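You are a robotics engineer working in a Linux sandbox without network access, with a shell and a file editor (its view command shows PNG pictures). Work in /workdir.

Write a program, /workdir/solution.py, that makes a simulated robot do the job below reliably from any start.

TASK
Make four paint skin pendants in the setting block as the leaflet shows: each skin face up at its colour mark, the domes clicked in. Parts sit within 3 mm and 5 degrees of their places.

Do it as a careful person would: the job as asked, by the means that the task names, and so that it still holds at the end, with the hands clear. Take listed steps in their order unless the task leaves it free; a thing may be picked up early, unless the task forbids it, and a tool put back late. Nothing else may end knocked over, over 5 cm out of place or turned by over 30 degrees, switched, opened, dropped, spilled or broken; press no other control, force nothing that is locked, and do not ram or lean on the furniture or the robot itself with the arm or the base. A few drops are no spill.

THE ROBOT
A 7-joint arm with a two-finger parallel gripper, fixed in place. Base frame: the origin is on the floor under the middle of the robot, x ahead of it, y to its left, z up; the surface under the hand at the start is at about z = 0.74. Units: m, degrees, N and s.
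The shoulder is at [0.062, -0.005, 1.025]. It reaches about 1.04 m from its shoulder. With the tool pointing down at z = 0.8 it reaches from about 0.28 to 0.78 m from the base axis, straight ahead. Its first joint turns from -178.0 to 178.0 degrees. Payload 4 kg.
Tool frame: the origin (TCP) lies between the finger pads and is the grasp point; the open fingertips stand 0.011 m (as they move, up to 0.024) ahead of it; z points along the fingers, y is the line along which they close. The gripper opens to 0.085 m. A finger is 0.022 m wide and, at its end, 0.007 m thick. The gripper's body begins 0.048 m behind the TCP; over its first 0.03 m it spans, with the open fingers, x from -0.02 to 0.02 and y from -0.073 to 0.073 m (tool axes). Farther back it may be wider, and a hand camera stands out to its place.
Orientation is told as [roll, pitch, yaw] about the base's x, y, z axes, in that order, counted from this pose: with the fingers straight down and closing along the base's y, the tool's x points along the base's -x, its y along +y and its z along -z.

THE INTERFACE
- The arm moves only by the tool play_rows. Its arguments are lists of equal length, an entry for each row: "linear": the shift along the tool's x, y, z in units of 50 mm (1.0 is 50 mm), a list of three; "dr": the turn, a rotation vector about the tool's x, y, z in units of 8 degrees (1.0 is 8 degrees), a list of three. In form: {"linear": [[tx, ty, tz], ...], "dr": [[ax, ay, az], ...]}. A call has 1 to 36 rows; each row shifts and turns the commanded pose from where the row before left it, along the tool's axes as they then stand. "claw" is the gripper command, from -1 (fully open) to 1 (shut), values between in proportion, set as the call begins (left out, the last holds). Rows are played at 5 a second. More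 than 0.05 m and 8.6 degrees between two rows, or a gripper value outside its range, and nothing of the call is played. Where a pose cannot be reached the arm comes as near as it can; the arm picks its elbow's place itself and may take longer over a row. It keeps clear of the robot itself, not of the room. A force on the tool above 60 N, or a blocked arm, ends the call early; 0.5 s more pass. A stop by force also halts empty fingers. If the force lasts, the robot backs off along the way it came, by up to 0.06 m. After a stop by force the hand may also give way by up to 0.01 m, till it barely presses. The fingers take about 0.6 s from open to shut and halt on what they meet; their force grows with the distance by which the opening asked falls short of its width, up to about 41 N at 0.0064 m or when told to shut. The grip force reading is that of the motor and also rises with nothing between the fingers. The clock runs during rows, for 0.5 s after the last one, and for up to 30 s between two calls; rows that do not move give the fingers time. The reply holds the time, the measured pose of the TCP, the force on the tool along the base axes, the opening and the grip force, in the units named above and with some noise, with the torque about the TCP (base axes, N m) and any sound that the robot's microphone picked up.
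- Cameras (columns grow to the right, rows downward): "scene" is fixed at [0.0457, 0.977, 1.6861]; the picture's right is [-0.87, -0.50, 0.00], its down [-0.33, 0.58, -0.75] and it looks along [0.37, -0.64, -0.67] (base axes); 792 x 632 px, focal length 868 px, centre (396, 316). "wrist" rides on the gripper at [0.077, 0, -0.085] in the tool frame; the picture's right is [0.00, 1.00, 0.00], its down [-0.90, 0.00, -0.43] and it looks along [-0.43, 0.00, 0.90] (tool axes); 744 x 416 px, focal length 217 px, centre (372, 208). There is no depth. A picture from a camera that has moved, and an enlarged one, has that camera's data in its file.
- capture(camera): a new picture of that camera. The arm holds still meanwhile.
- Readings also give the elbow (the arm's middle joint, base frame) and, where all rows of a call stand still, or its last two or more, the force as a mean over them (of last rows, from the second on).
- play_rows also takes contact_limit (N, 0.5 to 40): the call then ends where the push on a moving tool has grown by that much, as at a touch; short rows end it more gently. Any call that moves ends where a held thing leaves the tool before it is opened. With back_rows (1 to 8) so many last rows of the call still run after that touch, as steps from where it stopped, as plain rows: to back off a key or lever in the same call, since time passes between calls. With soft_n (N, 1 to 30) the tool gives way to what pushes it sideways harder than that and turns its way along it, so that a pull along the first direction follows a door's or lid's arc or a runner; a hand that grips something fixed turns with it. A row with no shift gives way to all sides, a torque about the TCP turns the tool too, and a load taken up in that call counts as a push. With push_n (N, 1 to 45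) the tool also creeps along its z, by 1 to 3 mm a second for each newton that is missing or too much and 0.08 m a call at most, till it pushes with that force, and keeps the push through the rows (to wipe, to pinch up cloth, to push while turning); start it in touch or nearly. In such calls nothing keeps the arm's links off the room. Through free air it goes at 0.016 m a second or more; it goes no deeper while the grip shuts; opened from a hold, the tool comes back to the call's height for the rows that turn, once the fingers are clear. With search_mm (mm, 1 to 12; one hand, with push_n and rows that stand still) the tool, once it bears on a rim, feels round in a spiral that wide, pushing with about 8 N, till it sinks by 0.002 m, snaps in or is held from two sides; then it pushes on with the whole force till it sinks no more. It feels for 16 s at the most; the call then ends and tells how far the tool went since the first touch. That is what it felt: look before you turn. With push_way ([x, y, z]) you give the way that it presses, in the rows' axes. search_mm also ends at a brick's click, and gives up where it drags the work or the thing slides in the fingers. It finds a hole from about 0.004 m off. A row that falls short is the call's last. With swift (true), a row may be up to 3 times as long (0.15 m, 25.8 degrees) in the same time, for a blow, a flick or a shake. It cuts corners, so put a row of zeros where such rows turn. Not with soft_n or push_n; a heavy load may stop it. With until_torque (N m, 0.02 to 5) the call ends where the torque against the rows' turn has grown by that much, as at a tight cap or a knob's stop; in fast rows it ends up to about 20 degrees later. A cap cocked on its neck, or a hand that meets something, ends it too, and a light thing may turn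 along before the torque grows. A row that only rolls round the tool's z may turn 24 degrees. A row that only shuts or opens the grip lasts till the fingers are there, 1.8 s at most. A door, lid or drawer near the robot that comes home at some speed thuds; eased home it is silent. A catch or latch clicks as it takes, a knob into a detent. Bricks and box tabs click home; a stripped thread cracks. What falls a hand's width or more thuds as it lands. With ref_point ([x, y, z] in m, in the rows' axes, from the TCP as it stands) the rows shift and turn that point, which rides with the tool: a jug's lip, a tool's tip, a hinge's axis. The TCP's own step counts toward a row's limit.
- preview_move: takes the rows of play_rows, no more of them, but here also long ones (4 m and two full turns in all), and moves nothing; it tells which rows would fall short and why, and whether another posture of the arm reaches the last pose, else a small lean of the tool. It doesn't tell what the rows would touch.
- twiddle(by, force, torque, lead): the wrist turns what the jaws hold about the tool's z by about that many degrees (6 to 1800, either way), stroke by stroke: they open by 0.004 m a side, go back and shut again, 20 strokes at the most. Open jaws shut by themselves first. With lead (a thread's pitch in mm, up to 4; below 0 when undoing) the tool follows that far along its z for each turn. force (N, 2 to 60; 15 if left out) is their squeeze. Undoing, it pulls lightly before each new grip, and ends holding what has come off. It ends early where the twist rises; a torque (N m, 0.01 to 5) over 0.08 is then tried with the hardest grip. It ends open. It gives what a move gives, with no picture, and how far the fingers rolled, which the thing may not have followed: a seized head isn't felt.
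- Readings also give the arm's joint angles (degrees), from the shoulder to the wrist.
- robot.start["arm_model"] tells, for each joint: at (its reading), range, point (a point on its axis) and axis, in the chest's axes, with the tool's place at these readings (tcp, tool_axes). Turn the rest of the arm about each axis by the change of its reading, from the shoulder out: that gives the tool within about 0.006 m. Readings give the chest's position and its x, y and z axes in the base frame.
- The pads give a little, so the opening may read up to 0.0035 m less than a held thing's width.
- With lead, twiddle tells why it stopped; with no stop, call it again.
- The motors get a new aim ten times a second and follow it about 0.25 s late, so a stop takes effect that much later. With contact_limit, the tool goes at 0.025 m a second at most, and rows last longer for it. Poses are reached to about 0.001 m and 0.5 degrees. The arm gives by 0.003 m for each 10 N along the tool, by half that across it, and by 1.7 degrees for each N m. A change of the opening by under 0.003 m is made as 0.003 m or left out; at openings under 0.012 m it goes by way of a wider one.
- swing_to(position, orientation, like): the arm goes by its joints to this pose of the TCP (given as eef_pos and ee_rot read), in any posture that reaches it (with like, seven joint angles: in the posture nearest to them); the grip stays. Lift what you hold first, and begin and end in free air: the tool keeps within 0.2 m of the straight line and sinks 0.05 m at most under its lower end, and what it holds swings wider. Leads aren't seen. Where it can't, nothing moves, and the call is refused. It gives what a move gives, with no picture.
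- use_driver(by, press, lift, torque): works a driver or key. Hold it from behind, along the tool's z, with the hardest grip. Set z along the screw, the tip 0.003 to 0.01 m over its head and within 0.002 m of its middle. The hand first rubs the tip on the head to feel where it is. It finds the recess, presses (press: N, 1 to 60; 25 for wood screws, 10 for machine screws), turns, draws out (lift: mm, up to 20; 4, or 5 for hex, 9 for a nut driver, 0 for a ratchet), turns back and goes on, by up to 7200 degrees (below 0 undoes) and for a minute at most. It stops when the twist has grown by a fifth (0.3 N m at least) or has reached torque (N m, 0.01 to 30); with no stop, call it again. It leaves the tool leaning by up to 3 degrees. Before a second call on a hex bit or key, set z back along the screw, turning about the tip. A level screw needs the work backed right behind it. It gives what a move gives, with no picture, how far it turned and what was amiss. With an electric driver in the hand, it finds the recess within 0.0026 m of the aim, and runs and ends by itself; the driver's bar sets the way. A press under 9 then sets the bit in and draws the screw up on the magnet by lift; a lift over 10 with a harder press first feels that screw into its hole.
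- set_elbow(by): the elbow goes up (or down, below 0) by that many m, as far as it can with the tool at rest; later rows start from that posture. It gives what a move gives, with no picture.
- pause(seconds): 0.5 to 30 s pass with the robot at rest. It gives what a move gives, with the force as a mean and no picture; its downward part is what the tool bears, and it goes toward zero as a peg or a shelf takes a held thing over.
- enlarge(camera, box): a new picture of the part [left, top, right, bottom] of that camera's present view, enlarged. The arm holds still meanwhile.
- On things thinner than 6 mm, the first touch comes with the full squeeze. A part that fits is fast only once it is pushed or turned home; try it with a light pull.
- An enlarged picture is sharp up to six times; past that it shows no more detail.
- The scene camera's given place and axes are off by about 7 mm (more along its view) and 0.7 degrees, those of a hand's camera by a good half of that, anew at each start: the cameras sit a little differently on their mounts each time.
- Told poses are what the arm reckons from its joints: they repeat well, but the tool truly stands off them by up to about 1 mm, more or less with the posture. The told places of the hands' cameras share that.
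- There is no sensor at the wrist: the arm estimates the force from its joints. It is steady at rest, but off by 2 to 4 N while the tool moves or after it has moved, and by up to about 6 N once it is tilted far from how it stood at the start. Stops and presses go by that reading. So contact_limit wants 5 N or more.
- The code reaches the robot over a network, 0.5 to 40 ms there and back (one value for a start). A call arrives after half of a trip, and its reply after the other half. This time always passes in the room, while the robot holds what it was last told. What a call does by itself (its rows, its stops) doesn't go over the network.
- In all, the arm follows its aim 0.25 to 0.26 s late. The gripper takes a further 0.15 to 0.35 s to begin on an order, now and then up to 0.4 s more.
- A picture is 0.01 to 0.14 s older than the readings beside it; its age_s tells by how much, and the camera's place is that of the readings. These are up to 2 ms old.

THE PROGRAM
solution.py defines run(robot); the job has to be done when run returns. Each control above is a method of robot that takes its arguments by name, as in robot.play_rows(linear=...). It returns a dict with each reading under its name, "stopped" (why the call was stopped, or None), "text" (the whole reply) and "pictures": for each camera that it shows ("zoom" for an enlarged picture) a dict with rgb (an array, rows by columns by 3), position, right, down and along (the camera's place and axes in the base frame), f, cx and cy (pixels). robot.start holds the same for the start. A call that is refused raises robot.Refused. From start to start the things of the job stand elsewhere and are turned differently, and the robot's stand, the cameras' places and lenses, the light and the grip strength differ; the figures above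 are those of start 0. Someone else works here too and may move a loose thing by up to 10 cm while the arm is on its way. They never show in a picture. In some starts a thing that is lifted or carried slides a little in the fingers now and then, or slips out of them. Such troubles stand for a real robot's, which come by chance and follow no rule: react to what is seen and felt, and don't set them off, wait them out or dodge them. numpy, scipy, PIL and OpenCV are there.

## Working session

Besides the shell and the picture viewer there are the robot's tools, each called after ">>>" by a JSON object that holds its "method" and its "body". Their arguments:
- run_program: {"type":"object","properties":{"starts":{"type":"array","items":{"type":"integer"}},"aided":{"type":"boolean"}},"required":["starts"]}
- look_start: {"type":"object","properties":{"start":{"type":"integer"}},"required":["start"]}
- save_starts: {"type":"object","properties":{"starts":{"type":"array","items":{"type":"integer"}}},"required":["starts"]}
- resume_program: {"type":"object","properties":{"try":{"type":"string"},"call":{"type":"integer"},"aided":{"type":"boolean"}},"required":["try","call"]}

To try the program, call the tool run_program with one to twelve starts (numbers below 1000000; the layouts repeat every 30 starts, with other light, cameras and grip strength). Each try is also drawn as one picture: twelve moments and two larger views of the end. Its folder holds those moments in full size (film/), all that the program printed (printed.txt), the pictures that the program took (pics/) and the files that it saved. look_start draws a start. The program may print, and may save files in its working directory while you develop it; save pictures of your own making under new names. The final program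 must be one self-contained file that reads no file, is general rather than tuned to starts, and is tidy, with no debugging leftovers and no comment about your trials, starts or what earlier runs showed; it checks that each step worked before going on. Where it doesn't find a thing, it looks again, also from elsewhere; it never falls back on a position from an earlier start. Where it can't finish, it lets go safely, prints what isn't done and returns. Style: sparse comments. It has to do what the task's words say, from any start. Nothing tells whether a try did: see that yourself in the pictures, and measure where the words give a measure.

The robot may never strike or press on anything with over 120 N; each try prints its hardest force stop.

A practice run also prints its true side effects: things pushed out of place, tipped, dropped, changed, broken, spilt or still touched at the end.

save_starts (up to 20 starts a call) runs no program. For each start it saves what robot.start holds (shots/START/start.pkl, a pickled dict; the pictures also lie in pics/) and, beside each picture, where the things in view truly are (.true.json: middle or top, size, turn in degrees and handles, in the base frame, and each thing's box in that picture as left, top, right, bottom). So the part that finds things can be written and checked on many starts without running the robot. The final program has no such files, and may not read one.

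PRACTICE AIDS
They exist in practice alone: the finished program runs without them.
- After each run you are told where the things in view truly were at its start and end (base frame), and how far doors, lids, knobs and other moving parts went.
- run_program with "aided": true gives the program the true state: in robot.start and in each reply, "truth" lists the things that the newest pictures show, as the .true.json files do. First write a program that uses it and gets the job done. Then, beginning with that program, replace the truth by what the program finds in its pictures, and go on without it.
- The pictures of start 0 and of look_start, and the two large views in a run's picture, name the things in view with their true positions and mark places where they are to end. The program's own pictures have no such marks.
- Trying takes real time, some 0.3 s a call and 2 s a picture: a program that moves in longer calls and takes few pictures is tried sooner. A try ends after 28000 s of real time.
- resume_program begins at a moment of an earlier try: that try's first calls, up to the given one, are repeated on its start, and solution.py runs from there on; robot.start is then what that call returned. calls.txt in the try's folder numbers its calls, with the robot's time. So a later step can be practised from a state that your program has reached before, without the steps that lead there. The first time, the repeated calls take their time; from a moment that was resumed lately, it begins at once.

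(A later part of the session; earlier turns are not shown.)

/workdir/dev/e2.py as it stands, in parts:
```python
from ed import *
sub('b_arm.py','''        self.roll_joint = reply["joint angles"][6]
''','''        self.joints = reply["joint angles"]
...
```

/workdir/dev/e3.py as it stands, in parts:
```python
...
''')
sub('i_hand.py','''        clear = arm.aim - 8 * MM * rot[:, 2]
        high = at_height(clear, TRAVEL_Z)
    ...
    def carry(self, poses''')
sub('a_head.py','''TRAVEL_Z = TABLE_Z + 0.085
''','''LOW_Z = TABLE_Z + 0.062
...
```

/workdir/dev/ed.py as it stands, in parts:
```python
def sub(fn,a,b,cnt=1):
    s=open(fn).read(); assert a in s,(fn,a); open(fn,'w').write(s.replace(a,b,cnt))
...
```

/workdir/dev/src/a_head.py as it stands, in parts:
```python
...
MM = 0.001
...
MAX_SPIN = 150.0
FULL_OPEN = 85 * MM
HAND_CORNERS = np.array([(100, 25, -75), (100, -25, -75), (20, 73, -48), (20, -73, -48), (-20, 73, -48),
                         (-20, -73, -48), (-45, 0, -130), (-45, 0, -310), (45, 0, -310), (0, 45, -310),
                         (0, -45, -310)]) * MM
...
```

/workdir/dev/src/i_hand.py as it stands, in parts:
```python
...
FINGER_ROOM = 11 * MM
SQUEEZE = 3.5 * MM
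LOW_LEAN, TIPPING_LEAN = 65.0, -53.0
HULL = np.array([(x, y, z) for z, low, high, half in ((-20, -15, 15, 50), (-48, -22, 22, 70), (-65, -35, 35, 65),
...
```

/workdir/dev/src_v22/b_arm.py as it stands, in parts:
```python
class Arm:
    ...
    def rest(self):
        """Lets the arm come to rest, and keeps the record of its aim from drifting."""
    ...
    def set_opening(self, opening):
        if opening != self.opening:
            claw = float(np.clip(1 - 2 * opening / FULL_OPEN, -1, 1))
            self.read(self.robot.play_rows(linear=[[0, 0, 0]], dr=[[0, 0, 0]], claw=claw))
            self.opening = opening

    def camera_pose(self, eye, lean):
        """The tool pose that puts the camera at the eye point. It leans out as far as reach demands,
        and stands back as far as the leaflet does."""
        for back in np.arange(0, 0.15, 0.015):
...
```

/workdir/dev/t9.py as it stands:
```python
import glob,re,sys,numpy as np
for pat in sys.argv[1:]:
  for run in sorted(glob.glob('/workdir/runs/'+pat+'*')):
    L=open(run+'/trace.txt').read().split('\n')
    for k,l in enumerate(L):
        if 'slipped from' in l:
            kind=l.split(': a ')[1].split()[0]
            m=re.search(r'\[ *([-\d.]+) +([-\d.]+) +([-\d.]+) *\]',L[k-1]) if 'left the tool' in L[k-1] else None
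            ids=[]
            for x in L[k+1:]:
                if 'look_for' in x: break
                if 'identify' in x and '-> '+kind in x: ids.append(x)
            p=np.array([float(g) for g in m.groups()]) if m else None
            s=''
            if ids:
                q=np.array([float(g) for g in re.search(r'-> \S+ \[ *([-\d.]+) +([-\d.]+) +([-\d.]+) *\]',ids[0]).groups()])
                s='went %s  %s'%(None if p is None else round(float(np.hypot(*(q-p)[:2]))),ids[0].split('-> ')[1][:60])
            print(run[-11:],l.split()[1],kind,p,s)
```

```bash
cd /workdir/runs; grep -H -B3 -A1 "let_go at.*lean [4-7]\.[0-9]$" 02[5-8]_*/trace.txt | grep -A3 "bring seat" | grep "let_go" | cut -c1-150; echo; grep -h "does not go in" 02[5-8]_*/printed.txt; grep -H "plan_grip.*slant 8 " 02[5-8]_*/trace.txt | cut -c1-120
```

```text
025_start82/trace.txt: 221.7 #199 let_go at [736.  147.4 764.6] spin -65 lean 7.8
028_start101/trace.txt: 385.6 #301 let_go at [ 397.  -402.2  764.8] spin 106 lean 4.6
028_start103/trace.txt: 410.9 #338 let_go at [428.7 212.9 764. ] spin 25 lean 7.8
028_start106/trace.txt: 286.8 #246 let_go at [546.8 281.1 764.7] spin 51 lean 7.8

467 Pendant 2, skin: the skin does not go in.
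405 Pendant 4, tray: the tray does not go in.
025_start72/trace.txt: 177.4 #161 plan_grip tray lean 8 slant 8 spin 3 h 4.2
025_start82/trace.txt: 194.2 #182 plan_grip tray lean 8 slant 8 spin 0 h 4.2
025_start82/trace.txt: 244.6 #223 plan_grip tray lean 8 slant 8 spin 3 h 4.2
027_start85/trace.txt: 409.6 #350 plan_grip tray lean 8 slant 8 spin 44 h 4.2
027_start90/trace.txt: 321.2 #280 plan_grip tray lean 8 slant 8 spin 0 h 4.2
028_start100/trace.txt: 275.5 #245 plan_grip tray lean 8 slant 8 spin 4 h 4.2
028_start101/trace.txt:1100.7 #862 plan_grip dome lean 8 slant 8 spin -1 h 3.7
028_start102/trace.txt: 187.4 #171 plan_grip tray lean 8 slant 8 spin 3 h 4.2
028_start103/trace.txt: 249.7 #215 plan_grip tray lean 8 slant 8 spin -2 h 4.2
028_start103/trace.txt: 383.4 #321 plan_grip tray lean 8 slant 8 spin 15 h 4.2
028_start104/trace.txt: 224.2 #197 plan_grip tray lean 8 slant 8 spin -21 h 4.2
028_start105/trace.txt: 355.4 #309 plan_grip tray lean 8 slant 8 spin 2 h 4.2
028_start106/trace.txt: 260.5 #229 plan_grip tray lean 8 slant 8 spin 1 h 4.2
028_start107/trace.txt: 372.9 #310 plan_grip tray lean 8 slant 8 spin -1 h 4.2
028_start108/trace.txt: 223.2 #197 plan_grip tray lean 8 slant 8 spin -1 h 4.2
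028_start109/trace.txt: 289.8 #265 plan_grip tray lean 8 slant 8 spin 1 h 4.2
028_start90/trace.txt: 340.4 #296 plan_grip tray lean 8 slant 8 spin 0 h 4.2
028_start99/trace.txt: 237.8 #215 plan_grip tray lean 8 slant 8 spin 1 h 4.2
```

```bash
cd /workdir/dev; cp -r src src_v23; cat > e40.py <<'EOF'
from ed import *
sub('b_arm.py', """            self.opening = opening

""", """            self.opening = opening
            if abs(self.gap - opening) > SQUEEZE + MM:
                self.rest()

""")
sub('i_hand.py', "SQUEEZE = 3.5 * MM\n", "")
sub('a_head.py', "FULL_OPEN = 85 * MM\n", "FULL_OPEN = 85 * MM\nSQUEEZE = 3.5 * MM\n")
EOF
cd src; PYTHONPATH=.. python ../e40.py; cd ..; ./build.sh trace.py; grep -n "SQUEEZE" src/*.py
```

```text
1711 /workdir/solution.py
src/a_head.py:18:SQUEEZE = 3.5 * MM
src/b_arm.py:133:            if abs(self.gap - opening) > SQUEEZE + MM:
src/i_hand.py:72:        return self.held is not None and abs(self.arm.gap - 2 * self.held.kind.radius) < 0.65 * SQUEEZE
src/i_hand.py:99:            arm.set_opening(2 * kind.radius - SQUEEZE)
```

>>> {"method": "run_program", "body": {"starts": [110,111,112,113,114,115,116,117,118,119,120,121], "aided": true}}

```text
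start 110: the program ran to its end; ended at 859 s after 714 calls; force stops 0; side effects: none; picture: runs/029_start110/film.png
truly, at the start (base frame, m): setting block middle [0.553, 0.189, 0.753], turned 172.0 degrees; pendant tray middle [0.528, 0.337, 0.754], turned -121.0 degrees; pink paint skin disc middle [0.571, -0.038, 0.76], turned -82.0 degrees; pendant tray middle [0.62, 0.308, 0.752], turned -107.0 degrees; blue paint skin disc middle [0.515, -0.108, 0.76], turned -82.0 degrees; pendant tray middle [0.508, 0.495, 0.753], turned -138.0 degrees; orange paint skin disc middle [0.579, -0.1, 0.76], turned -82.0 degrees; pendant tray middle [0.529, 0.402, 0.754], turned 76.0 degrees; green paint skin disc middle [0.507, -0.047, 0.76], turned -82.0 degrees; clear dome middle [0.489, -0.165, 0.755], turned 97.0 degrees; clear dome middle [0.491, -0.242, 0.754], turned -90.0 degrees; clear dome middle [0.629, -0.1, 0.752], turned -74.0 degrees; clear dome middle [0.64, -0.19, 0.753], turned -163.0 degrees; paint skin board middle [0.553, -0.132, 0.749], turned -82.0 degrees; pair of blue shorts middle [0.833, -0.283, 0.773], its own corners (two of the hem, then the upper outer ends) [[0.879, -0.294, 0.741], [0.87, -0.164, 0.741], [0.766, -0.165, 0.746], [0.74, -0.313, 0.742]], the middle of its top edge [0.813, -0.208, 0.741], 18% lying open
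truly, at the end (base frame, m): setting block middle [0.554, 0.189, 0.753], turned 172.0 degrees; pendant tray middle [0.581, 0.172, 0.769], turned 171.0 degrees; pendant tray middle [0.639, 0.164, 0.769], turned 171.0 degrees; pendant tray middle [0.467, 0.189, 0.769], turned 171.0 degrees; pendant tray middle [0.524, 0.18, 0.769], turned 171.0 degrees; green paint skin disc middle [0.468, 0.193, 0.768], turned 6.0 degrees; clear dome middle [0.582, 0.176, 0.776], turned -159.0 degrees; clear dome middle [0.467, 0.193, 0.776], turned -4.0 degrees; clear dome middle [0.64, 0.168, 0.776], turned 99.0 degrees; clear dome middle [0.525, 0.185, 0.776], turned 8.0 degrees; pendant tray board middle [0.558, 0.386, 0.744], turned -104.0 degrees; pendant leaflet middle [0.818, 0.139, 0.873], turned -90.0 degrees; paint skin board middle [0.553, -0.131, 0.749], turned -82.0 degrees
859 end, 714 calls, real 502 s

start 111: the program ran to its end; ended at 798 s after 663 calls; force stops 0; side effects: none; picture: runs/029_start111/film.png
truly, at the start (base frame, m): setting block middle [0.632, 0.154, 0.753], turned -169.0 degrees; pendant tray middle [0.637, 0.316, 0.754], turned 167.0 degrees; pink paint skin disc middle [0.687, -0.043, 0.76], turned -90.0 degrees; pendant tray middle [0.601, 0.396, 0.754], turned -92.0 degrees; blue paint skin disc middle [0.622, -0.105, 0.76], turned -90.0 degrees; pendant tray middle [0.638, 0.46, 0.752], turned -154.0 degrees; orange paint skin disc middle [0.687, -0.105, 0.76], turned -90.0 degrees; pendant tray middle [0.698, 0.294, 0.754], turned 146.0 degrees; green paint skin disc middle [0.622, -0.043, 0.76], turned -90.0 degrees; clear dome middle [0.591, -0.17, 0.755], turned -163.0 degrees; clear dome middle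 [0.578, -0.248, 0.753], turned -19.0 degrees; clear dome middle [0.674, -0.155, 0.755], turned -68.0 degrees; clear dome middle [0.68, -0.253, 0.755], turned 53.0 degrees
truly, at the end (base frame, m): setting block middle [0.632, 0.154, 0.753], turned -169.0 degrees; pendant tray middle [0.664, 0.147, 0.769], turned -170.0 degrees; pendant tray middle [0.606, 0.136, 0.769], turned -170.0 degrees; pendant tray middle [0.549, 0.125, 0.769], turned -170.0 degrees; pendant tray middle [0.721, 0.158, 0.769], turned -170.0 degrees; green paint skin disc middle [0.55, 0.13, 0.768], turned 19.0 degrees; clear dome middle [0.663, 0.152, 0.776], turned -47.0 degrees; clear dome middle [0.605, 0.141, 0.776], turned 107.0 degrees; clear dome middle [0.72, 0.163, 0.776], turned 49.0 degrees; clear dome middle [0.549, 0.13, 0.776], turned 176.0 degrees; pendant tray board middle [0.638, 0.361, 0.744], turned -92.0 degrees; paint skin board middle [0.657, -0.133, 0.749], turned -90.0 degrees; pendant leaflet middle [0.928, 0.135, 0.873], turned -76.0 degrees
798 end, 663 calls, real 482 s

start 112: the program ran to its end; ended at 782 s after 652 calls; force stops 0; side effects: none; picture: runs/029_start112/film.png
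truly, at the start (base frame, m): setting block middle [0.649, 0.144, 0.753], turned -173.0 degrees; pendant tray middle [0.59, 0.477, 0.754], turned -61.0 degrees; pink paint skin disc middle [0.686, -0.046, 0.76], turned -92.0 degrees; pendant tray middle [0.667, 0.426, 0.754], turned -3.0 degrees; blue paint skin disc middle [0.62, -0.106, 0.76], turned -92.0 degrees; pendant tray middle [0.69, 0.352, 0.754], turned -90.0 degrees; orange paint skin disc middle [0.685, -0.108, 0.76], turned -92.0 degrees; pendant tray middle [0.708, 0.496, 0.752], turned -112.0 degrees; green paint skin disc middle [0.621, -0.044, 0.76], turned -92.0 degrees; clear dome middle [0.614, -0.157, 0.755], turned -4.0 degrees; clear dome middle [0.574, -0.253, 0.754], turned -78.0 degrees; clear dome middle [0.722, -0.161, 0.755], turned -26.0 degrees; clear dome middle [0.681, -0.232, 0.755], turned -92.0 degrees; pendant tray board middle [0.657, 0.397, 0.744], turned -90.0 degrees
truly, at the end (base frame, m): setting block middle [0.649, 0.144, 0.753], turned -173.0 degrees; pendant tray middle [0.623, 0.128, 0.769], turned -174.0 degrees; pendant tray middle [0.68, 0.135, 0.769], turned -173.0 degrees; pendant tray middle [0.738, 0.143, 0.769], turned -172.0 degrees; pendant tray middle [0.565, 0.12, 0.769], turned -173.0 degrees; green paint skin disc middle [0.565, 0.124, 0.768], turned 15.0 degrees; clear dome middle [0.68, 0.14, 0.776], turned 108.0 degrees; clear dome middle [0.564, 0.124, 0.776], turned 38.0 degrees; clear dome middle [0.737, 0.148, 0.776], turned 86.0 degrees; clear dome middle [0.622, 0.132, 0.776], turned 29.0 degrees; paint skin board middle [0.654, -0.135, 0.749], turned -92.0 degrees; pendant tray board middle [0.657, 0.397, 0.744], turned -90.0 degrees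; pendant leaflet middle [0.919, 0.191, 0.873], turned -85.0 degrees
782 end, 652 calls, real 476 s

start 113: the program ran to its end; ended at 1281 s after 991 calls; force stops 0; side effects: none; picture: runs/029_start113/film.png
truly, at the start (base frame, m): setting block middle [0.61, 0.233, 0.753], turned -167.0 degrees; pendant tray middle [0.628, 0.395, 0.754], turned -78.0 degrees; pink paint skin disc middle [0.68, 0.01, 0.76], turned -88.0 degrees; pendant tray middle [0.651, 0.54, 0.754], turned -65.0 degrees; blue paint skin disc middle [0.618, -0.054, 0.76], turned -88.0 degrees; pendant tray middle [0.719, 0.426, 0.754], turned -110.0 degrees; orange paint skin disc middle [0.683, -0.052, 0.76], turned -88.0 degrees; pendant tray middle [0.608, 0.451, 0.754], turned 21.0 degrees; green paint skin disc middle [0.615, 0.008, 0.76], turned -88.0 degrees; clear dome middle [0.578, -0.119, 0.753], turned -78.0 degrees; clear dome middle [0.577, -0.189, 0.752], turned 170.0 degrees; clear dome middle [0.685, -0.115, 0.755], turned -88.0 degrees; clear dome middle [0.661, -0.21, 0.754], turned 115.0 degrees
truly, at the end (base frame, m): setting block middle [0.61, 0.233, 0.753], turned -167.0 degrees; pendant tray middle [0.699, 0.239, 0.769], turned -168.0 degrees; pendant tray middle [0.529, 0.201, 0.769], turned -168.0 degrees; pendant tray middle [0.642, 0.226, 0.769], turned -169.0 degrees; pendant tray middle [0.585, 0.214, 0.769], turned -169.0 degrees; clear dome middle [0.641, 0.231, 0.776], turned 42.0 degrees; clear dome middle [0.584, 0.218, 0.776], turned -129.0 degrees; clear dome middle [0.698, 0.244, 0.776], turned 23.0 degrees; clear dome middle [0.528, 0.205, 0.776], turned -128.0 degrees; pendant tray board middle [0.655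, 0.447, 0.744], turned -78.0 degrees; paint skin board middle [0.654, -0.081, 0.749], turned -88.0 degrees; pendant leaflet middle [0.942, 0.174, 0.873], turned -92.0 degrees
258 Pendant 1, tray: the tray sits askew.
686 Pendant 4, tray: the tray sits askew.
1281 end, 991 calls, real 685 s

start 114: the program ran to its end; ended at 882 s after 755 calls; force stops 0; side effects: none; picture: runs/029_start114/film.png
truly, at the start (base frame, m): setting block middle [0.546, 0.307, 0.753], turned 164.0 degrees; pendant tray middle [0.536, 0.445, 0.754], turned -70.0 degrees; pink paint skin disc middle [0.592, 0.057, 0.76], turned -93.0 degrees; pendant tray middle [0.519, 0.53, 0.754], turned -90.0 degrees; blue paint skin disc middle [0.523, -0.001, 0.76], turned -93.0 degrees; pendant tray middle [0.496, 0.594, 0.753], turned 115.0 degrees; orange paint skin disc middle [0.588, -0.005, 0.76], turned -93.0 degrees; pendant tray middle [0.599, 0.553, 0.754], turned 156.0 degrees; green paint skin disc middle [0.527, 0.061, 0.76], turned -93.0 degrees; clear dome middle [0.479, -0.047, 0.753], turned 156.0 degrees; clear dome middle [0.475, -0.12, 0.754], turned 100.0 degrees; clear dome middle [0.617, -0.064, 0.755], turned -61.0 degrees; clear dome middle [0.628, -0.162, 0.753], turned 16.0 degrees; paint skin board middle [0.557, -0.031, 0.749], turned -93.0 degrees; pair of blue shorts middle [0.833, -0.183, 0.773], its own corners (two of the hem, then the upper outer ends) [[0.879, -0.194, 0.741], [0.87, -0.064, 0.741], [0.766, -0.065, 0.746], [0.74, -0.213, 0.742]], the middle of its top edge [0.813, -0.108, 0.741], 18% lying open
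truly, at the end (base frame, m): setting block middle [0.546, 0.307, 0.753], turned 164.0 degrees; pendant tray middle [0.627, 0.272, 0.769], turned 163.0 degrees; pendant tray middle [0.571, 0.288, 0.769], turned 163.0 degrees; pendant tray middle [0.46, 0.32, 0.769], turned 164.0 degrees; orange paint skin disc middle [0.516, 0.308, 0.768], turned -20.0 degrees; pendant tray middle [0.515, 0.304, 0.769], turned 164.0 degrees; clear dome middle [0.572, 0.292, 0.776], turned -37.0 degrees; clear dome middle [0.517, 0.308, 0.776], turned -87.0 degrees; clear dome middle [0.628, 0.276, 0.776], turned 20.0 degrees; clear dome middle [0.461, 0.324, 0.776], turned 17.0 degrees; pendant tray board middle [0.557, 0.497, 0.744], turned -90.0 degrees; paint skin board middle [0.557, -0.031, 0.749], turned -93.0 degrees; pendant leaflet middle [0.84, 0.201, 0.873], turned -80.0 degrees
882 end, 755 calls, real 523 s

start 115: the program ran to its end; ended at 828 s after 711 calls; force stops 0; side effects: none; picture: runs/029_start115/film.png
truly, at the start (base frame, m): setting block middle [0.54, 0.25, 0.753], turned -66.0 degrees; pendant tray middle [0.534, 0.426, 0.754], turned -173.0 degrees; pink paint skin disc middle [0.565, 0.052, 0.76], turned -86.0 degrees; pendant tray middle [0.623, 0.603, 0.754], turned -31.0 degrees; blue paint skin disc middle [0.505, -0.015, 0.76], turned -86.0 degrees; pendant tray middle [0.625, 0.453, 0.754], turned 70.0 degrees; orange paint skin disc middle [0.57, -0.01, 0.76], turned -86.0 degrees; pendant tray middle [0.546, 0.527, 0.754], turned 4.0 degrees; green paint skin disc middle [0.5, 0.047, 0.76], turned -86.0 degrees; clear dome middle [0.509, -0.077, 0.755], turned -86.0 degrees; clear dome middle [0.514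, -0.138, 0.755], turned -86.0 degrees; clear dome middle [0.622, -0.069, 0.753], turned -177.0 degrees; clear dome middle [0.574, -0.158, 0.755], turned -169.0 degrees; paint skin board middle [0.542, -0.04, 0.749], turned -86.0 degrees; pendant leaflet middle [0.815, 0.198, 0.873], turned -87.0 degrees; pair of blue shorts middle [0.833, -0.183, 0.773], its own corners (two of the hem, then the upper outer ends) [[0.879, -0.194, 0.741], [0.87, -0.064, 0.741], [0.766, -0.065, 0.746], [0.74, -0.213, 0.742]], the middle of its top edge [0.813, -0.108, 0.741], 18% lying open
truly, at the end (base frame, m): setting block middle [0.541, 0.251, 0.753], turned -66.0 degrees; pendant tray middle [0.518, 0.336, 0.769], turned -66.0 degrees; pendant tray middle [0.588, 0.177, 0.769], turned -65.0 degrees; pendant tray middle [0.541, 0.283, 0.769], turned -66.0 degrees; pendant tray middle [0.565, 0.23, 0.769], turned -66.0 degrees; clear dome middle [0.514, 0.334, 0.776], turned -54.0 degrees; clear dome middle [0.561, 0.228, 0.776], turned -47.0 degrees; clear dome middle [0.537, 0.281, 0.776], turned -120.0 degrees; clear dome middle [0.584, 0.175, 0.776], turned -130.0 degrees; paint skin board middle [0.542, -0.04, 0.749], turned -86.0 degrees; pendant leaflet middle [0.815, 0.198, 0.873], turned -87.0 degrees; pendant tray board middle [0.573, 0.504, 0.744], turned -85.0 degrees
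828 end, 711 calls, real 512 s

start 116: the program ran to its end; ended at 986 s after 838 calls; force stops 0; side effects: none; picture: runs/029_start116/film.png
truly, at the start (base frame, m): setting block middle [0.408, -0.461, 0.753], turned 140.0 degrees; pendant tray middle [0.557, -0.206, 0.754], turned 34.0 degrees; pink paint skin disc middle [0.311, -0.581, 0.76], turned -130.0 degrees; pendant tray middle [0.701, -0.247, 0.752], turned -75.0 degrees; blue paint skin disc middle [0.221, -0.587, 0.76], turned -130.0 degrees; pendant tray middle [0.624, -0.29, 0.754], turned -94.0 degrees; orange paint skin disc middle [0.271, -0.629, 0.76], turned -130.0 degrees; pendant tray middle [0.596, -0.149, 0.752], turned 18.0 degrees; green paint skin disc middle [0.261, -0.539, 0.76], turned -130.0 degrees; clear dome middle [0.134, -0.625, 0.754], turned -77.0 degrees; clear dome middle [0.118, -0.705, 0.754], turned -6.0 degrees; clear dome middle [0.195, -0.663, 0.755], turned -62.0 degrees; clear dome middle [0.167, -0.748, 0.753], turned 143.0 degrees; paint skin board middle [0.23, -0.631, 0.749], turned -130.0 degrees
truly, at the end (base frame, m): setting block middle [0.408, -0.461, 0.753], turned 140.0 degrees; pendant tray middle [0.423, -0.49, 0.769], turned 138.0 degrees; pendant tray middle [0.334, -0.415, 0.769], turned 139.0 degrees; pendant tray middle [0.467, -0.528, 0.769], turned 139.0 degrees; pendant tray middle [0.378, -0.453, 0.769], turned 139.0 degrees; clear dome middle [0.426, -0.486, 0.776], turned -46.0 degrees; clear dome middle [0.381, -0.449, 0.776], turned -53.0 degrees; clear dome middle [0.47, -0.525, 0.776], turned -118.0 degrees; clear dome middle [0.337, -0.412, 0.776], turned 71.0 degrees; paint skin board middle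 [0.23, -0.631, 0.749], turned -130.0 degrees; pendant tray board middle [0.593, -0.268, 0.744], turned -124.0 degrees; pendant leaflet middle [0.645, -0.596, 0.873], turned -141.0 degrees
427 Pendant 1, skin: the fingers missed a skin.
534 Pendant 3, skin: a skin slipped from the fingers.
563 Pendant 3, skin: the fingers missed a skin.
745 Pendant 2, dome: a dome slipped from the fingers.
986 end, 838 calls, real 562 s

start 117: the program ran to its end; ended at 838 s after 728 calls; force stops 0; side effects: none; picture: runs/029_start117/film.png
truly, at the start (base frame, m): setting block middle [0.518, 0.142, 0.753], turned 20.0 degrees; pendant tray middle [0.563, 0.323, 0.754], turned -145.0 degrees; pink paint skin disc middle [0.587, -0.093, 0.76], turned -90.0 degrees; pendant tray middle [0.472, 0.382, 0.754], turned 81.0 degrees; blue paint skin disc middle [0.522, -0.155, 0.76], turned -90.0 degrees; pendant tray middle [0.636, 0.423, 0.745], turned -91.0 degrees; orange paint skin disc middle [0.587, -0.155, 0.76], turned -90.0 degrees; pendant tray middle [0.511, 0.292, 0.754], turned 19.0 degrees; green paint skin disc middle [0.522, -0.093, 0.76], turned -90.0 degrees; clear dome middle [0.478, -0.223, 0.752], turned 34.0 degrees; clear dome middle [0.522, -0.279, 0.755], turned -90.0 degrees; clear dome middle [0.634, -0.2, 0.754], turned 82.0 degrees; clear dome middle [0.581, -0.314, 0.753], turned 18.0 degrees; paint skin board middle [0.557, -0.183, 0.749], turned -90.0 degrees
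truly, at the end (base frame, m): setting block middle [0.518, 0.143, 0.753], turned 20.0 degrees; pendant tray middle [0.488, 0.145, 0.769], turned 21.0 degrees; pendant tray middle [0.542, 0.165, 0.769], turned 20.0 degrees; pendant tray middle [0.597, 0.184, 0.769], turned 21.0 degrees; pendant tray middle [0.433, 0.124, 0.769], turned 21.0 degrees; clear dome middle [0.435, 0.12, 0.776], turned 152.0 degrees; clear dome middle [0.544, 0.161, 0.776], turned -127.0 degrees; clear dome middle [0.489, 0.141, 0.776], turned -37.0 degrees; clear dome middle [0.598, 0.18, 0.776], turned 28.0 degrees; pendant tray board middle [0.543, 0.359, 0.744], turned -77.0 degrees; paint skin board middle [0.557, -0.183, 0.749], turned -90.0 degrees; pendant leaflet middle [0.837, 0.073, 0.873], turned -90.0 degrees
305 Pendant 3, tray: a tray slipped from the fingers.
499 Pendant 3, skin: a skin slipped from the fingers.
838 end, 728 calls, real 500 s

start 118: the program ran to its end; ended at 848 s after 711 calls; force stops 0; side effects: none; picture: runs/029_start118/film.png
truly, at the start (base frame, m): setting block middle [0.614, 0.092, 0.753], turned 9.0 degrees; pendant tray middle [0.548, 0.332, 0.754], turned 7.0 degrees; pink paint skin disc middle [0.637, -0.043, 0.76], turned -90.0 degrees; pendant tray middle [0.585, 0.412, 0.754], turned -6.0 degrees; blue paint skin disc middle [0.572, -0.105, 0.76], turned -90.0 degrees; pendant tray middle [0.641, 0.381, 0.754], turned -120.0 degrees; orange paint skin disc middle [0.637, -0.105, 0.76], turned -90.0 degrees; pendant tray middle [0.685, 0.47, 0.754], turned 5.0 degrees; green paint skin disc middle [0.572, -0.043, 0.76], turned -90.0 degrees; clear dome middle [0.572, -0.168, 0.755], turned -90.0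 degrees; clear dome middle [0.591, -0.223, 0.755], turned 20.0 degrees; clear dome middle [0.62, -0.15, 0.755], turned 13.0 degrees; clear dome middle [0.684, -0.243, 0.753], turned -101.0 degrees; pendant tray board middle [0.609, 0.398, 0.744], turned -104.0 degrees
truly, at the end (base frame, m): setting block middle [0.614, 0.092, 0.753], turned 9.0 degrees; pendant tray middle [0.527, 0.09, 0.769], turned 10.0 degrees; pendant tray middle [0.642, 0.109, 0.769], turned 9.0 degrees; pendant tray middle [0.585, 0.1, 0.769], turned 9.0 degrees; pendant tray middle [0.699, 0.118, 0.769], turned 10.0 degrees; clear dome middle [0.585, 0.095, 0.776], turned 5.0 degrees; clear dome middle [0.643, 0.105, 0.776], turned 141.0 degrees; clear dome middle [0.528, 0.086, 0.776], turned 128.0 degrees; clear dome middle [0.7, 0.114, 0.776], turned -62.0 degrees; paint skin board middle [0.607, -0.133, 0.749], turned -90.0 degrees; pendant leaflet middle [0.887, 0.192, 0.873], turned -93.0 degrees; pendant tray board middle [0.609, 0.398, 0.744], turned -104.0 degrees
628 Pendant 2, dome: a dome is no longer where it was.
848 end, 711 calls, real 518 s

start 119: the program ran to its end; ended at 892 s after 750 calls; force stops 0; side effects: none; picture: runs/029_start119/film.png
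truly, at the start (base frame, m): setting block middle [0.62, 0.146, 0.753], turned 82.0 degrees; pendant tray middle [0.617, 0.348, 0.754], turned -78.0 degrees; pink paint skin disc middle [0.687, -0.043, 0.76], turned -90.0 degrees; pendant tray middle [0.602, 0.424, 0.754], turned -78.0 degrees; blue paint skin disc middle [0.622, -0.105, 0.76], turned -90.0 degrees; pendant tray middle [0.641, 0.504, 0.751], turned 46.0 degrees; orange paint skin disc middle [0.687, -0.105, 0.76], turned -90.0 degrees; pendant tray middle [0.714, 0.397, 0.754], turned -169.0 degrees; green paint skin disc middle [0.622, -0.043, 0.76], turned -90.0 degrees; clear dome middle [0.622, -0.168, 0.755], turned -90.0 degrees; clear dome middle [0.651, -0.219, 0.755], turned -117.0 degrees; clear dome middle [0.687, -0.168, 0.755], turned -90.0 degrees; clear dome middle [0.728, -0.225, 0.755], turned -130.0 degrees; paint skin board middle [0.657, -0.133, 0.749], turned -90.0 degrees
truly, at the end (base frame, m): setting block middle [0.62, 0.146, 0.753], turned 81.0 degrees; pendant tray middle [0.596, 0.061, 0.769], turned 81.0 degrees; pendant tray middle [0.605, 0.12, 0.769], turned 82.0 degrees; pendant tray middle [0.622, 0.234, 0.769], turned 81.0 degrees; pendant tray middle [0.613, 0.177, 0.769], turned 82.0 degrees; green paint skin disc middle [0.627, 0.234, 0.768], turned -93.0 degrees; clear dome middle [0.6, 0.061, 0.776], turned -84.0 degrees; clear dome middle [0.617, 0.176, 0.776], turned -103.0 degrees; clear dome middle [0.609, 0.119, 0.776], turned -84.0 degrees; clear dome middle [0.626, 0.234, 0.776], turned -179.0 degrees; paint skin board middle [0.657, -0.133, 0.749], turned -90.0 degrees; pendant tray board middle [0.645, 0.399, 0.744], turned -78.0 degrees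; pendant leaflet middle [0.892, 0.213, 0.873], turned -78.0 degrees
185 Pendant 1, tray: a tray is no longer where it was.
792 Pendant 4, dome: the dome does not go in.
892 end, 750 calls, real 533 s

start 120: the program ran to its end; ended at 884 s after 744 calls; force stops 0; side effects: none; picture: runs/029_start120/film.png
truly, at the start (base frame, m): setting block middle [0.618, 0.243, 0.753], turned -179.0 degrees; pendant tray middle [0.531, 0.358, 0.752], turned -64.0 degrees; pink paint skin disc middle [0.626, 0.014, 0.76], turned -87.0 degrees; pendant tray middle [0.672, 0.351, 0.754], turned 156.0 degrees; blue paint skin disc middle [0.564, -0.051, 0.76], turned -87.0 degrees; pendant tray middle [0.658, 0.441, 0.754], turned -149.0 degrees; orange paint skin disc middle [0.629, -0.048, 0.76], turned -87.0 degrees; pendant tray middle [0.614, 0.533, 0.751], turned -108.0 degrees; green paint skin disc middle [0.561, 0.011, 0.76], turned -87.0 degrees; clear dome middle [0.567, -0.114, 0.755], turned -87.0 degrees; clear dome middle [0.593, -0.209, 0.753], turned 169.0 degrees; clear dome middle [0.632, -0.111, 0.755], turned -87.0 degrees; clear dome middle [0.682, -0.127, 0.753], turned 104.0 degrees; paint skin board middle [0.6, -0.078, 0.749], turned -87.0 degrees
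truly, at the end (base frame, m): setting block middle [0.618, 0.243, 0.753], turned -179.0 degrees; pendant tray middle [0.706, 0.233, 0.769], turned -178.0 degrees; pendant tray middle [0.648, 0.232, 0.769], turned -179.0 degrees; pendant tray middle [0.59, 0.231, 0.769], turned -179.0 degrees; pendant tray middle [0.532, 0.229, 0.769], turned -179.0 degrees; green paint skin disc middle [0.532, 0.233, 0.768], turned 5.0 degrees; clear dome middle [0.648, 0.236, 0.776], turned 19.0 degrees; clear dome middle [0.532, 0.233, 0.776], turned -83.0 degrees; clear dome middle [0.706, 0.238, 0.776], turned 12.0 degrees; clear dome middle [0.59, 0.235, 0.776], turned 123.0 degrees; pendant tray board middle [0.608, 0.429, 0.744], turned -89.0 degrees; paint skin board middle [0.6, -0.078, 0.749], turned -87.0 degrees; pendant leaflet middle [0.877, 0.133, 0.873], turned -91.0 degrees
884 end, 744 calls, real 548 s

start 121: the program ran to its end; ended at 800 s after 697 calls; force stops 0; side effects: none; picture: runs/029_start121/film.png
truly, at the start (base frame, m): setting block middle [0.611, 0.188, 0.753], turned -99.0 degrees; pendant tray middle [0.638, 0.367, 0.751], turned -174.0 degrees; pink paint skin disc middle [0.587, 0.007, 0.76], turned -90.0 degrees; pendant tray middle [0.555, 0.494, 0.754], turned -78.0 degrees; blue paint skin disc middle [0.522, -0.055, 0.76], turned -90.0 degrees; pendant tray middle [0.626, 0.546, 0.752], turned 126.0 degrees; orange paint skin disc middle [0.587, -0.055, 0.76], turned -90.0 degrees; pendant tray middle [0.537, 0.427, 0.754], turned 76.0 degrees; green paint skin disc middle [0.522, 0.007, 0.76], turned -90.0 degrees; clear dome middle [0.487, -0.118, 0.755], turned 18.0 degrees; clear dome middle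 [0.485, -0.202, 0.755], turned 102.0 degrees; clear dome middle [0.587, -0.118, 0.755], turned -90.0 degrees; clear dome middle [0.622, -0.165, 0.755], turned -179.0 degrees; pendant tray board middle [0.557, 0.447, 0.744], turned -90.0 degrees
truly, at the end (base frame, m): setting block middle [0.611, 0.188, 0.753], turned -99.0 degrees; pendant tray middle [0.638, 0.272, 0.769], turned -99.0 degrees; pendant tray middle [0.621, 0.157, 0.769], turned -99.0 degrees; pendant tray middle [0.612, 0.1, 0.769], turned -99.0 degrees; pendant tray middle [0.629, 0.215, 0.769], turned -99.0 degrees; clear dome middle [0.633, 0.273, 0.776], turned 2.0 degrees; clear dome middle [0.608, 0.101, 0.776], turned 115.0 degrees; clear dome middle [0.616, 0.158, 0.776], turned -75.0 degrees; clear dome middle [0.625, 0.215, 0.776], turned -173.0 degrees; paint skin board middle [0.557, -0.083, 0.749], turned -90.0 degrees; pendant leaflet middle [0.848, 0.176, 0.873], turned -95.0 degrees; pendant tray board middle [0.557, 0.447, 0.744], turned -90.0 degrees
583 Pendant 1, dome: a dome is no longer where it was.
800 end, 697 calls, real 489 s
```

```bash
cd /workdir/dev; python summ.py 029; python t9.py 029
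```

```text
029_start110 picks 15 aside 3 ident 15 (0 none) min id 0.50 0.86 pick 0.63 0.88 bring 0.71 0.92 rev 0.71 0.82 loop 1.6 snaps 4 err 2.0 retouch [] askew 0 noblock 0
    moved {} leaflet clear 33 @494 fence err 0 mm -0 deg [' 12 spots, boards [[194.0, 146.0], [148.0, 256.0]]']
    J [ -81.    7.  -45.   41.  -18.  -10. -113.] [ 71.  71.  23. 126.  42.  85. 106.]
029_start111 picks 13 aside 1 ident 13 (0 none) min id 0.50 0.84 pick 0.63 0.87 bring 0.71 0.95 rev 0.70 0.80 loop 1.7 snaps 4 err 1.8 retouch [] askew 0 noblock 0
    moved {} leaflet clear 51 @176 fence err -1 mm 1 deg [' 12 spots, boards [[196.0, 146.0], [144.0, 254.0]]']
    J [ -83.    7.  -46.   27.  -13.   -1. -141.] [ 38.  75.  26. 112.  31.  85.  81.]
     #459 swung skin 0.35/0.53 d[-1.4  0.1  0.7] t3
029_start112 picks 13 aside 1 ident 13 (0 none) min id 0.52 0.82 pick 0.65 0.93 bring 0.74 0.90 rev 0.70 0.84 loop 1.3 snaps 4 err 2.0 retouch [] askew 0 noblock 0
    moved {} leaflet clear 47 @174 fence err -2 mm -0 deg [' 12 spots, boards [[146.0, 190.0], [250.0, 146.0]]']
    J [ -63.   13.  -49.   23.  -21.  -12. -142.] [ 43.  77.  27. 118.  28.  90.  82.]
029_start113 picks 24 aside 12 ident 24 (0 none) min id 0.42 0.72 pick 0.51 0.68 bring 0.67 0.87 rev 0.66 0.61 loop 3.2 snaps 4 err 1.6 retouch ['#712x2', '#748x2'] askew 2 noblock 0
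    moved {} leaflet clear 88 @229 fence err -5 mm -0 deg [' 12 spots, boards [[146.0, 192.0], [146.0, 252.0]]']
    J [ -17.   13.  -66.   24. -130.  -18. -108.] [ 83.  93.  76. 130.  32.  89. 127.]
     #293 sunk tray 0.38/0.56 d[-0.8  0.2  2.3] t0
     #499 swung tray 0.43/0.61 d[ 1.4  0.1 -1.7] t1
     #531 swung tray 0.35/0.71 d[ 1.5 -0.5 -0.8] t6
     #587 swung skin 0.36/0.52 d[ 0.2  0.  -0.4] t2
      258.4 #218 >>> Pendant 1, tray: the tray sits askew.
      478.1 #374 turn_over True tray-back [609.1 445.2 745.6] tilt 0.0 sc 0.77 sh 0.72 ptr 109.1
      478.1 #374 turn_over False tray-back [522.7 442.5 738.7] tilt 0.0 sc 0.56 sh 0.81 ptr -55.3
      553.3 #424 turn_over True tray-back [518.2 448.3 738.8] tilt 0.0 sc 0.56 sh 0.84 ptr -80.0
      686.3 #521 >>> Pendant 4, tray: the tray sits askew.
029_start114 picks 17 aside 5 ident 18 (1 none) min id 0.53 0.92 pick 0.56 0.82 bring 0.70 0.91 rev 0.71 0.85 loop 0.9 snaps 4 err 2.1 retouch ['#389x2'] askew 0 noblock 0
    moved {} leaflet clear 45 @175 fence err -10 mm -2 deg [' 13 spots, boards [[146.0, 192.0], [252.0, 148.0]]']
    J [ -30.   13.  -42.   24.  -14.   13. -132.] [ 52.  76.  32. 126.  44.  89.  40.]
     #414 swung skin 0.43/0.60 d[ 0.6 -0.   0.1] t2
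     #485 swung skin 0.46/0.65 d[-0.5  0.2  0.4] t3
029_start115 picks 15 aside 3 ident 15 (0 none) min id 0.49 0.90 pick 0.55 0.88 bring 0.69 0.86 rev 0.73 0.69 loop 1.7 snaps 4 err 2.0 retouch ['#392x2', '#461x2'] askew 0 noblock 0
    moved {} leaflet clear 38 @214 fence err -2 mm 0 deg [' 12 spots, boards [[146.0, 190.0], [150.0, 256.0]]']
    J [ -34.    9.  -28.   26.  -15.   10. -117.] [ 52.  74.  16. 123.  27.  90.  63.]
029_start116 picks 20 aside 4 ident 20 (0 none) min id 0.50 0.88 pick 0.59 0.86 bring 0.68 0.92 rev 0.71 0.82 loop 1.2 snaps 4 err 1.7 retouch ['#388x2'] askew 0 noblock 0
    moved {} leaflet clear 29 @572 fence err -0 mm -0 deg [' 12 spots, boards [[192.0, 148.0], [252.0, 146.0]]']
    J [-91.  14. -49.  18. -28.  23. -98.] [ -8.  78.  52. 114.  46.  89. 110.]
      426.9 #354 >>> Pendant 1, skin: the fingers missed a skin.
      533.6 #447 >>> Pendant 3, skin: a skin slipped from the fingers.
      563.1 #476 >>> Pendant 3, skin: the fingers missed a skin.
      745.4 #631 >>> Pendant 2, dome: a dome slipped from the fingers.
029_start117 picks 15 aside 1 ident 15 (0 none) min id 0.42 0.89 pick 0.51 0.87 bring 0.64 0.88 rev 0.68 0.84 loop 1.3 snaps 4 err 1.6 retouch ['#632x3'] askew 0 noblock 0
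    moved {} leaflet clear 43 @553 fence err -2 mm -0 deg [' 12 spots, boards [[144.0, 194.0], [148.0, 252.0]]']
    J [-66.  14. -47.  26. -29. -10. -81.] [ 36.  76.  39. 131.  45. 100.  92.]
     #269 swung tray 0.37/0.68 d[-1.  -0.1 -0.1] t0
     #404 swung skin 0.23/0.69 d[0.6 0.  1. ] t2
     #629 sunk dome 0.31/0.44 d[-0.  -0.   2.5] t0
      304.6 #270 >>> Pendant 3, tray: a tray slipped from the fingers.
      499.1 #433 >>> Pendant 3, skin: a skin slipped from the fingers.
029_start118 picks 15 aside 2 ident 16 (1 none) min id 0.50 0.87 pick 0.00 0.14 bring 0.73 0.91 rev 0.70 0.82 loop 0.7 snaps 4 err 1.6 retouch ['#440x2'] askew 0 noblock 0
    moved {} leaflet clear 42 @638 fence err -2 mm -0 deg [' 13 spots, boards [[188.0, 146.0], [258.0, 148.0]]']
    J [-24.  13. -27.  24. -26.  36. -81.] [ 44.  70.  44. 118.  26.  89. 111.]
      627.5 #523 >>> Pendant 2, dome: a dome is no longer where it was.
029_start119 picks 16 aside 3 ident 16 (0 none) min id 0.48 0.91 pick 0.10 0.52 bring 0.59 0.62 rev 0.65 0.79 loop 0.6 snaps 4 err 2.1 retouch ['#407x2', '#655x6'] askew 0 noblock 0
    moved {} leaflet clear 29 @192 fence err -3 mm -0 deg [' 12 spots, boards [[146.0, 190.0], [252.0, 146.0]]']
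    J [ -43.   14.  -41.   25.  -23.   30. -117.] [ 52.  73.  25. 104.  38.  87. 130.]
      184.6 #169 >>> Pendant 1, tray: a tray is no longer where it was.
      791.5 #653 >>> Pendant 4, dome: the dome does not go in.
029_start120 picks 16 aside 4 ident 18 (2 none) min id 0.49 0.87 pick 0.60 0.87 bring 0.74 0.91 rev 0.72 0.81 loop 0.6 snaps 4 err 1.3 retouch ['#401x2'] askew 0 noblock 0
    moved {} leaflet clear 32 @587 fence err -2 mm 0 deg [' 14 spots, boards [[146.0, 194.0], [152.0, 260.0]]']
    J [ -29.   13.  -35.   25.  -22.   24. -137.] [ 50.  75.  44. 112.  24.  86.  66.]
029_start121 picks 15 aside 2 ident 16 (1 none) min id 0.50 0.86 pick 0.00 0.13 bring 0.68 0.88 rev 0.72 0.83 loop 0.5 snaps 4 err 2.2 retouch [] askew 0 noblock 0
    moved {} leaflet clear 33 @560 fence err -2 mm 1 deg [' 13 spots, boards [[192.0, 148.0], [150.0, 270.0]]']
    J [ -21.   12.  -29.   24.  -30.   32. -118.] [ 77.  75.  34. 123.  28.  94. 109.]
      582.7 #504 >>> Pendant 1, dome: a dome is no longer where it was.
29_start116 #447 skin [ 325.9 -523.1  803.4] went 33  skin [ 310.8 -553.   748.2] tilt 0.2 sc 0.50 sh 0.96 hue 24 
29_start116 #631 dome [ 306.4 -571.7  802.6] went 75  dome [ 232.2 -582.7  757.5] tilt 34.8 sc 0.68 sh 0.89 
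29_start117 #270 tray [500.7 291.3 802.5] went 35  tray [492.4 324.9 748.9] tilt 0.9 sc 0.77 sh 0.94 ptr 153.0
29_start117 #433 skin [566.2  70.9 802.2] went 48  skin [569.8  23.  738.9] tilt 0.7 sc 0.42 sh 0.91 hue 24 0.5
```

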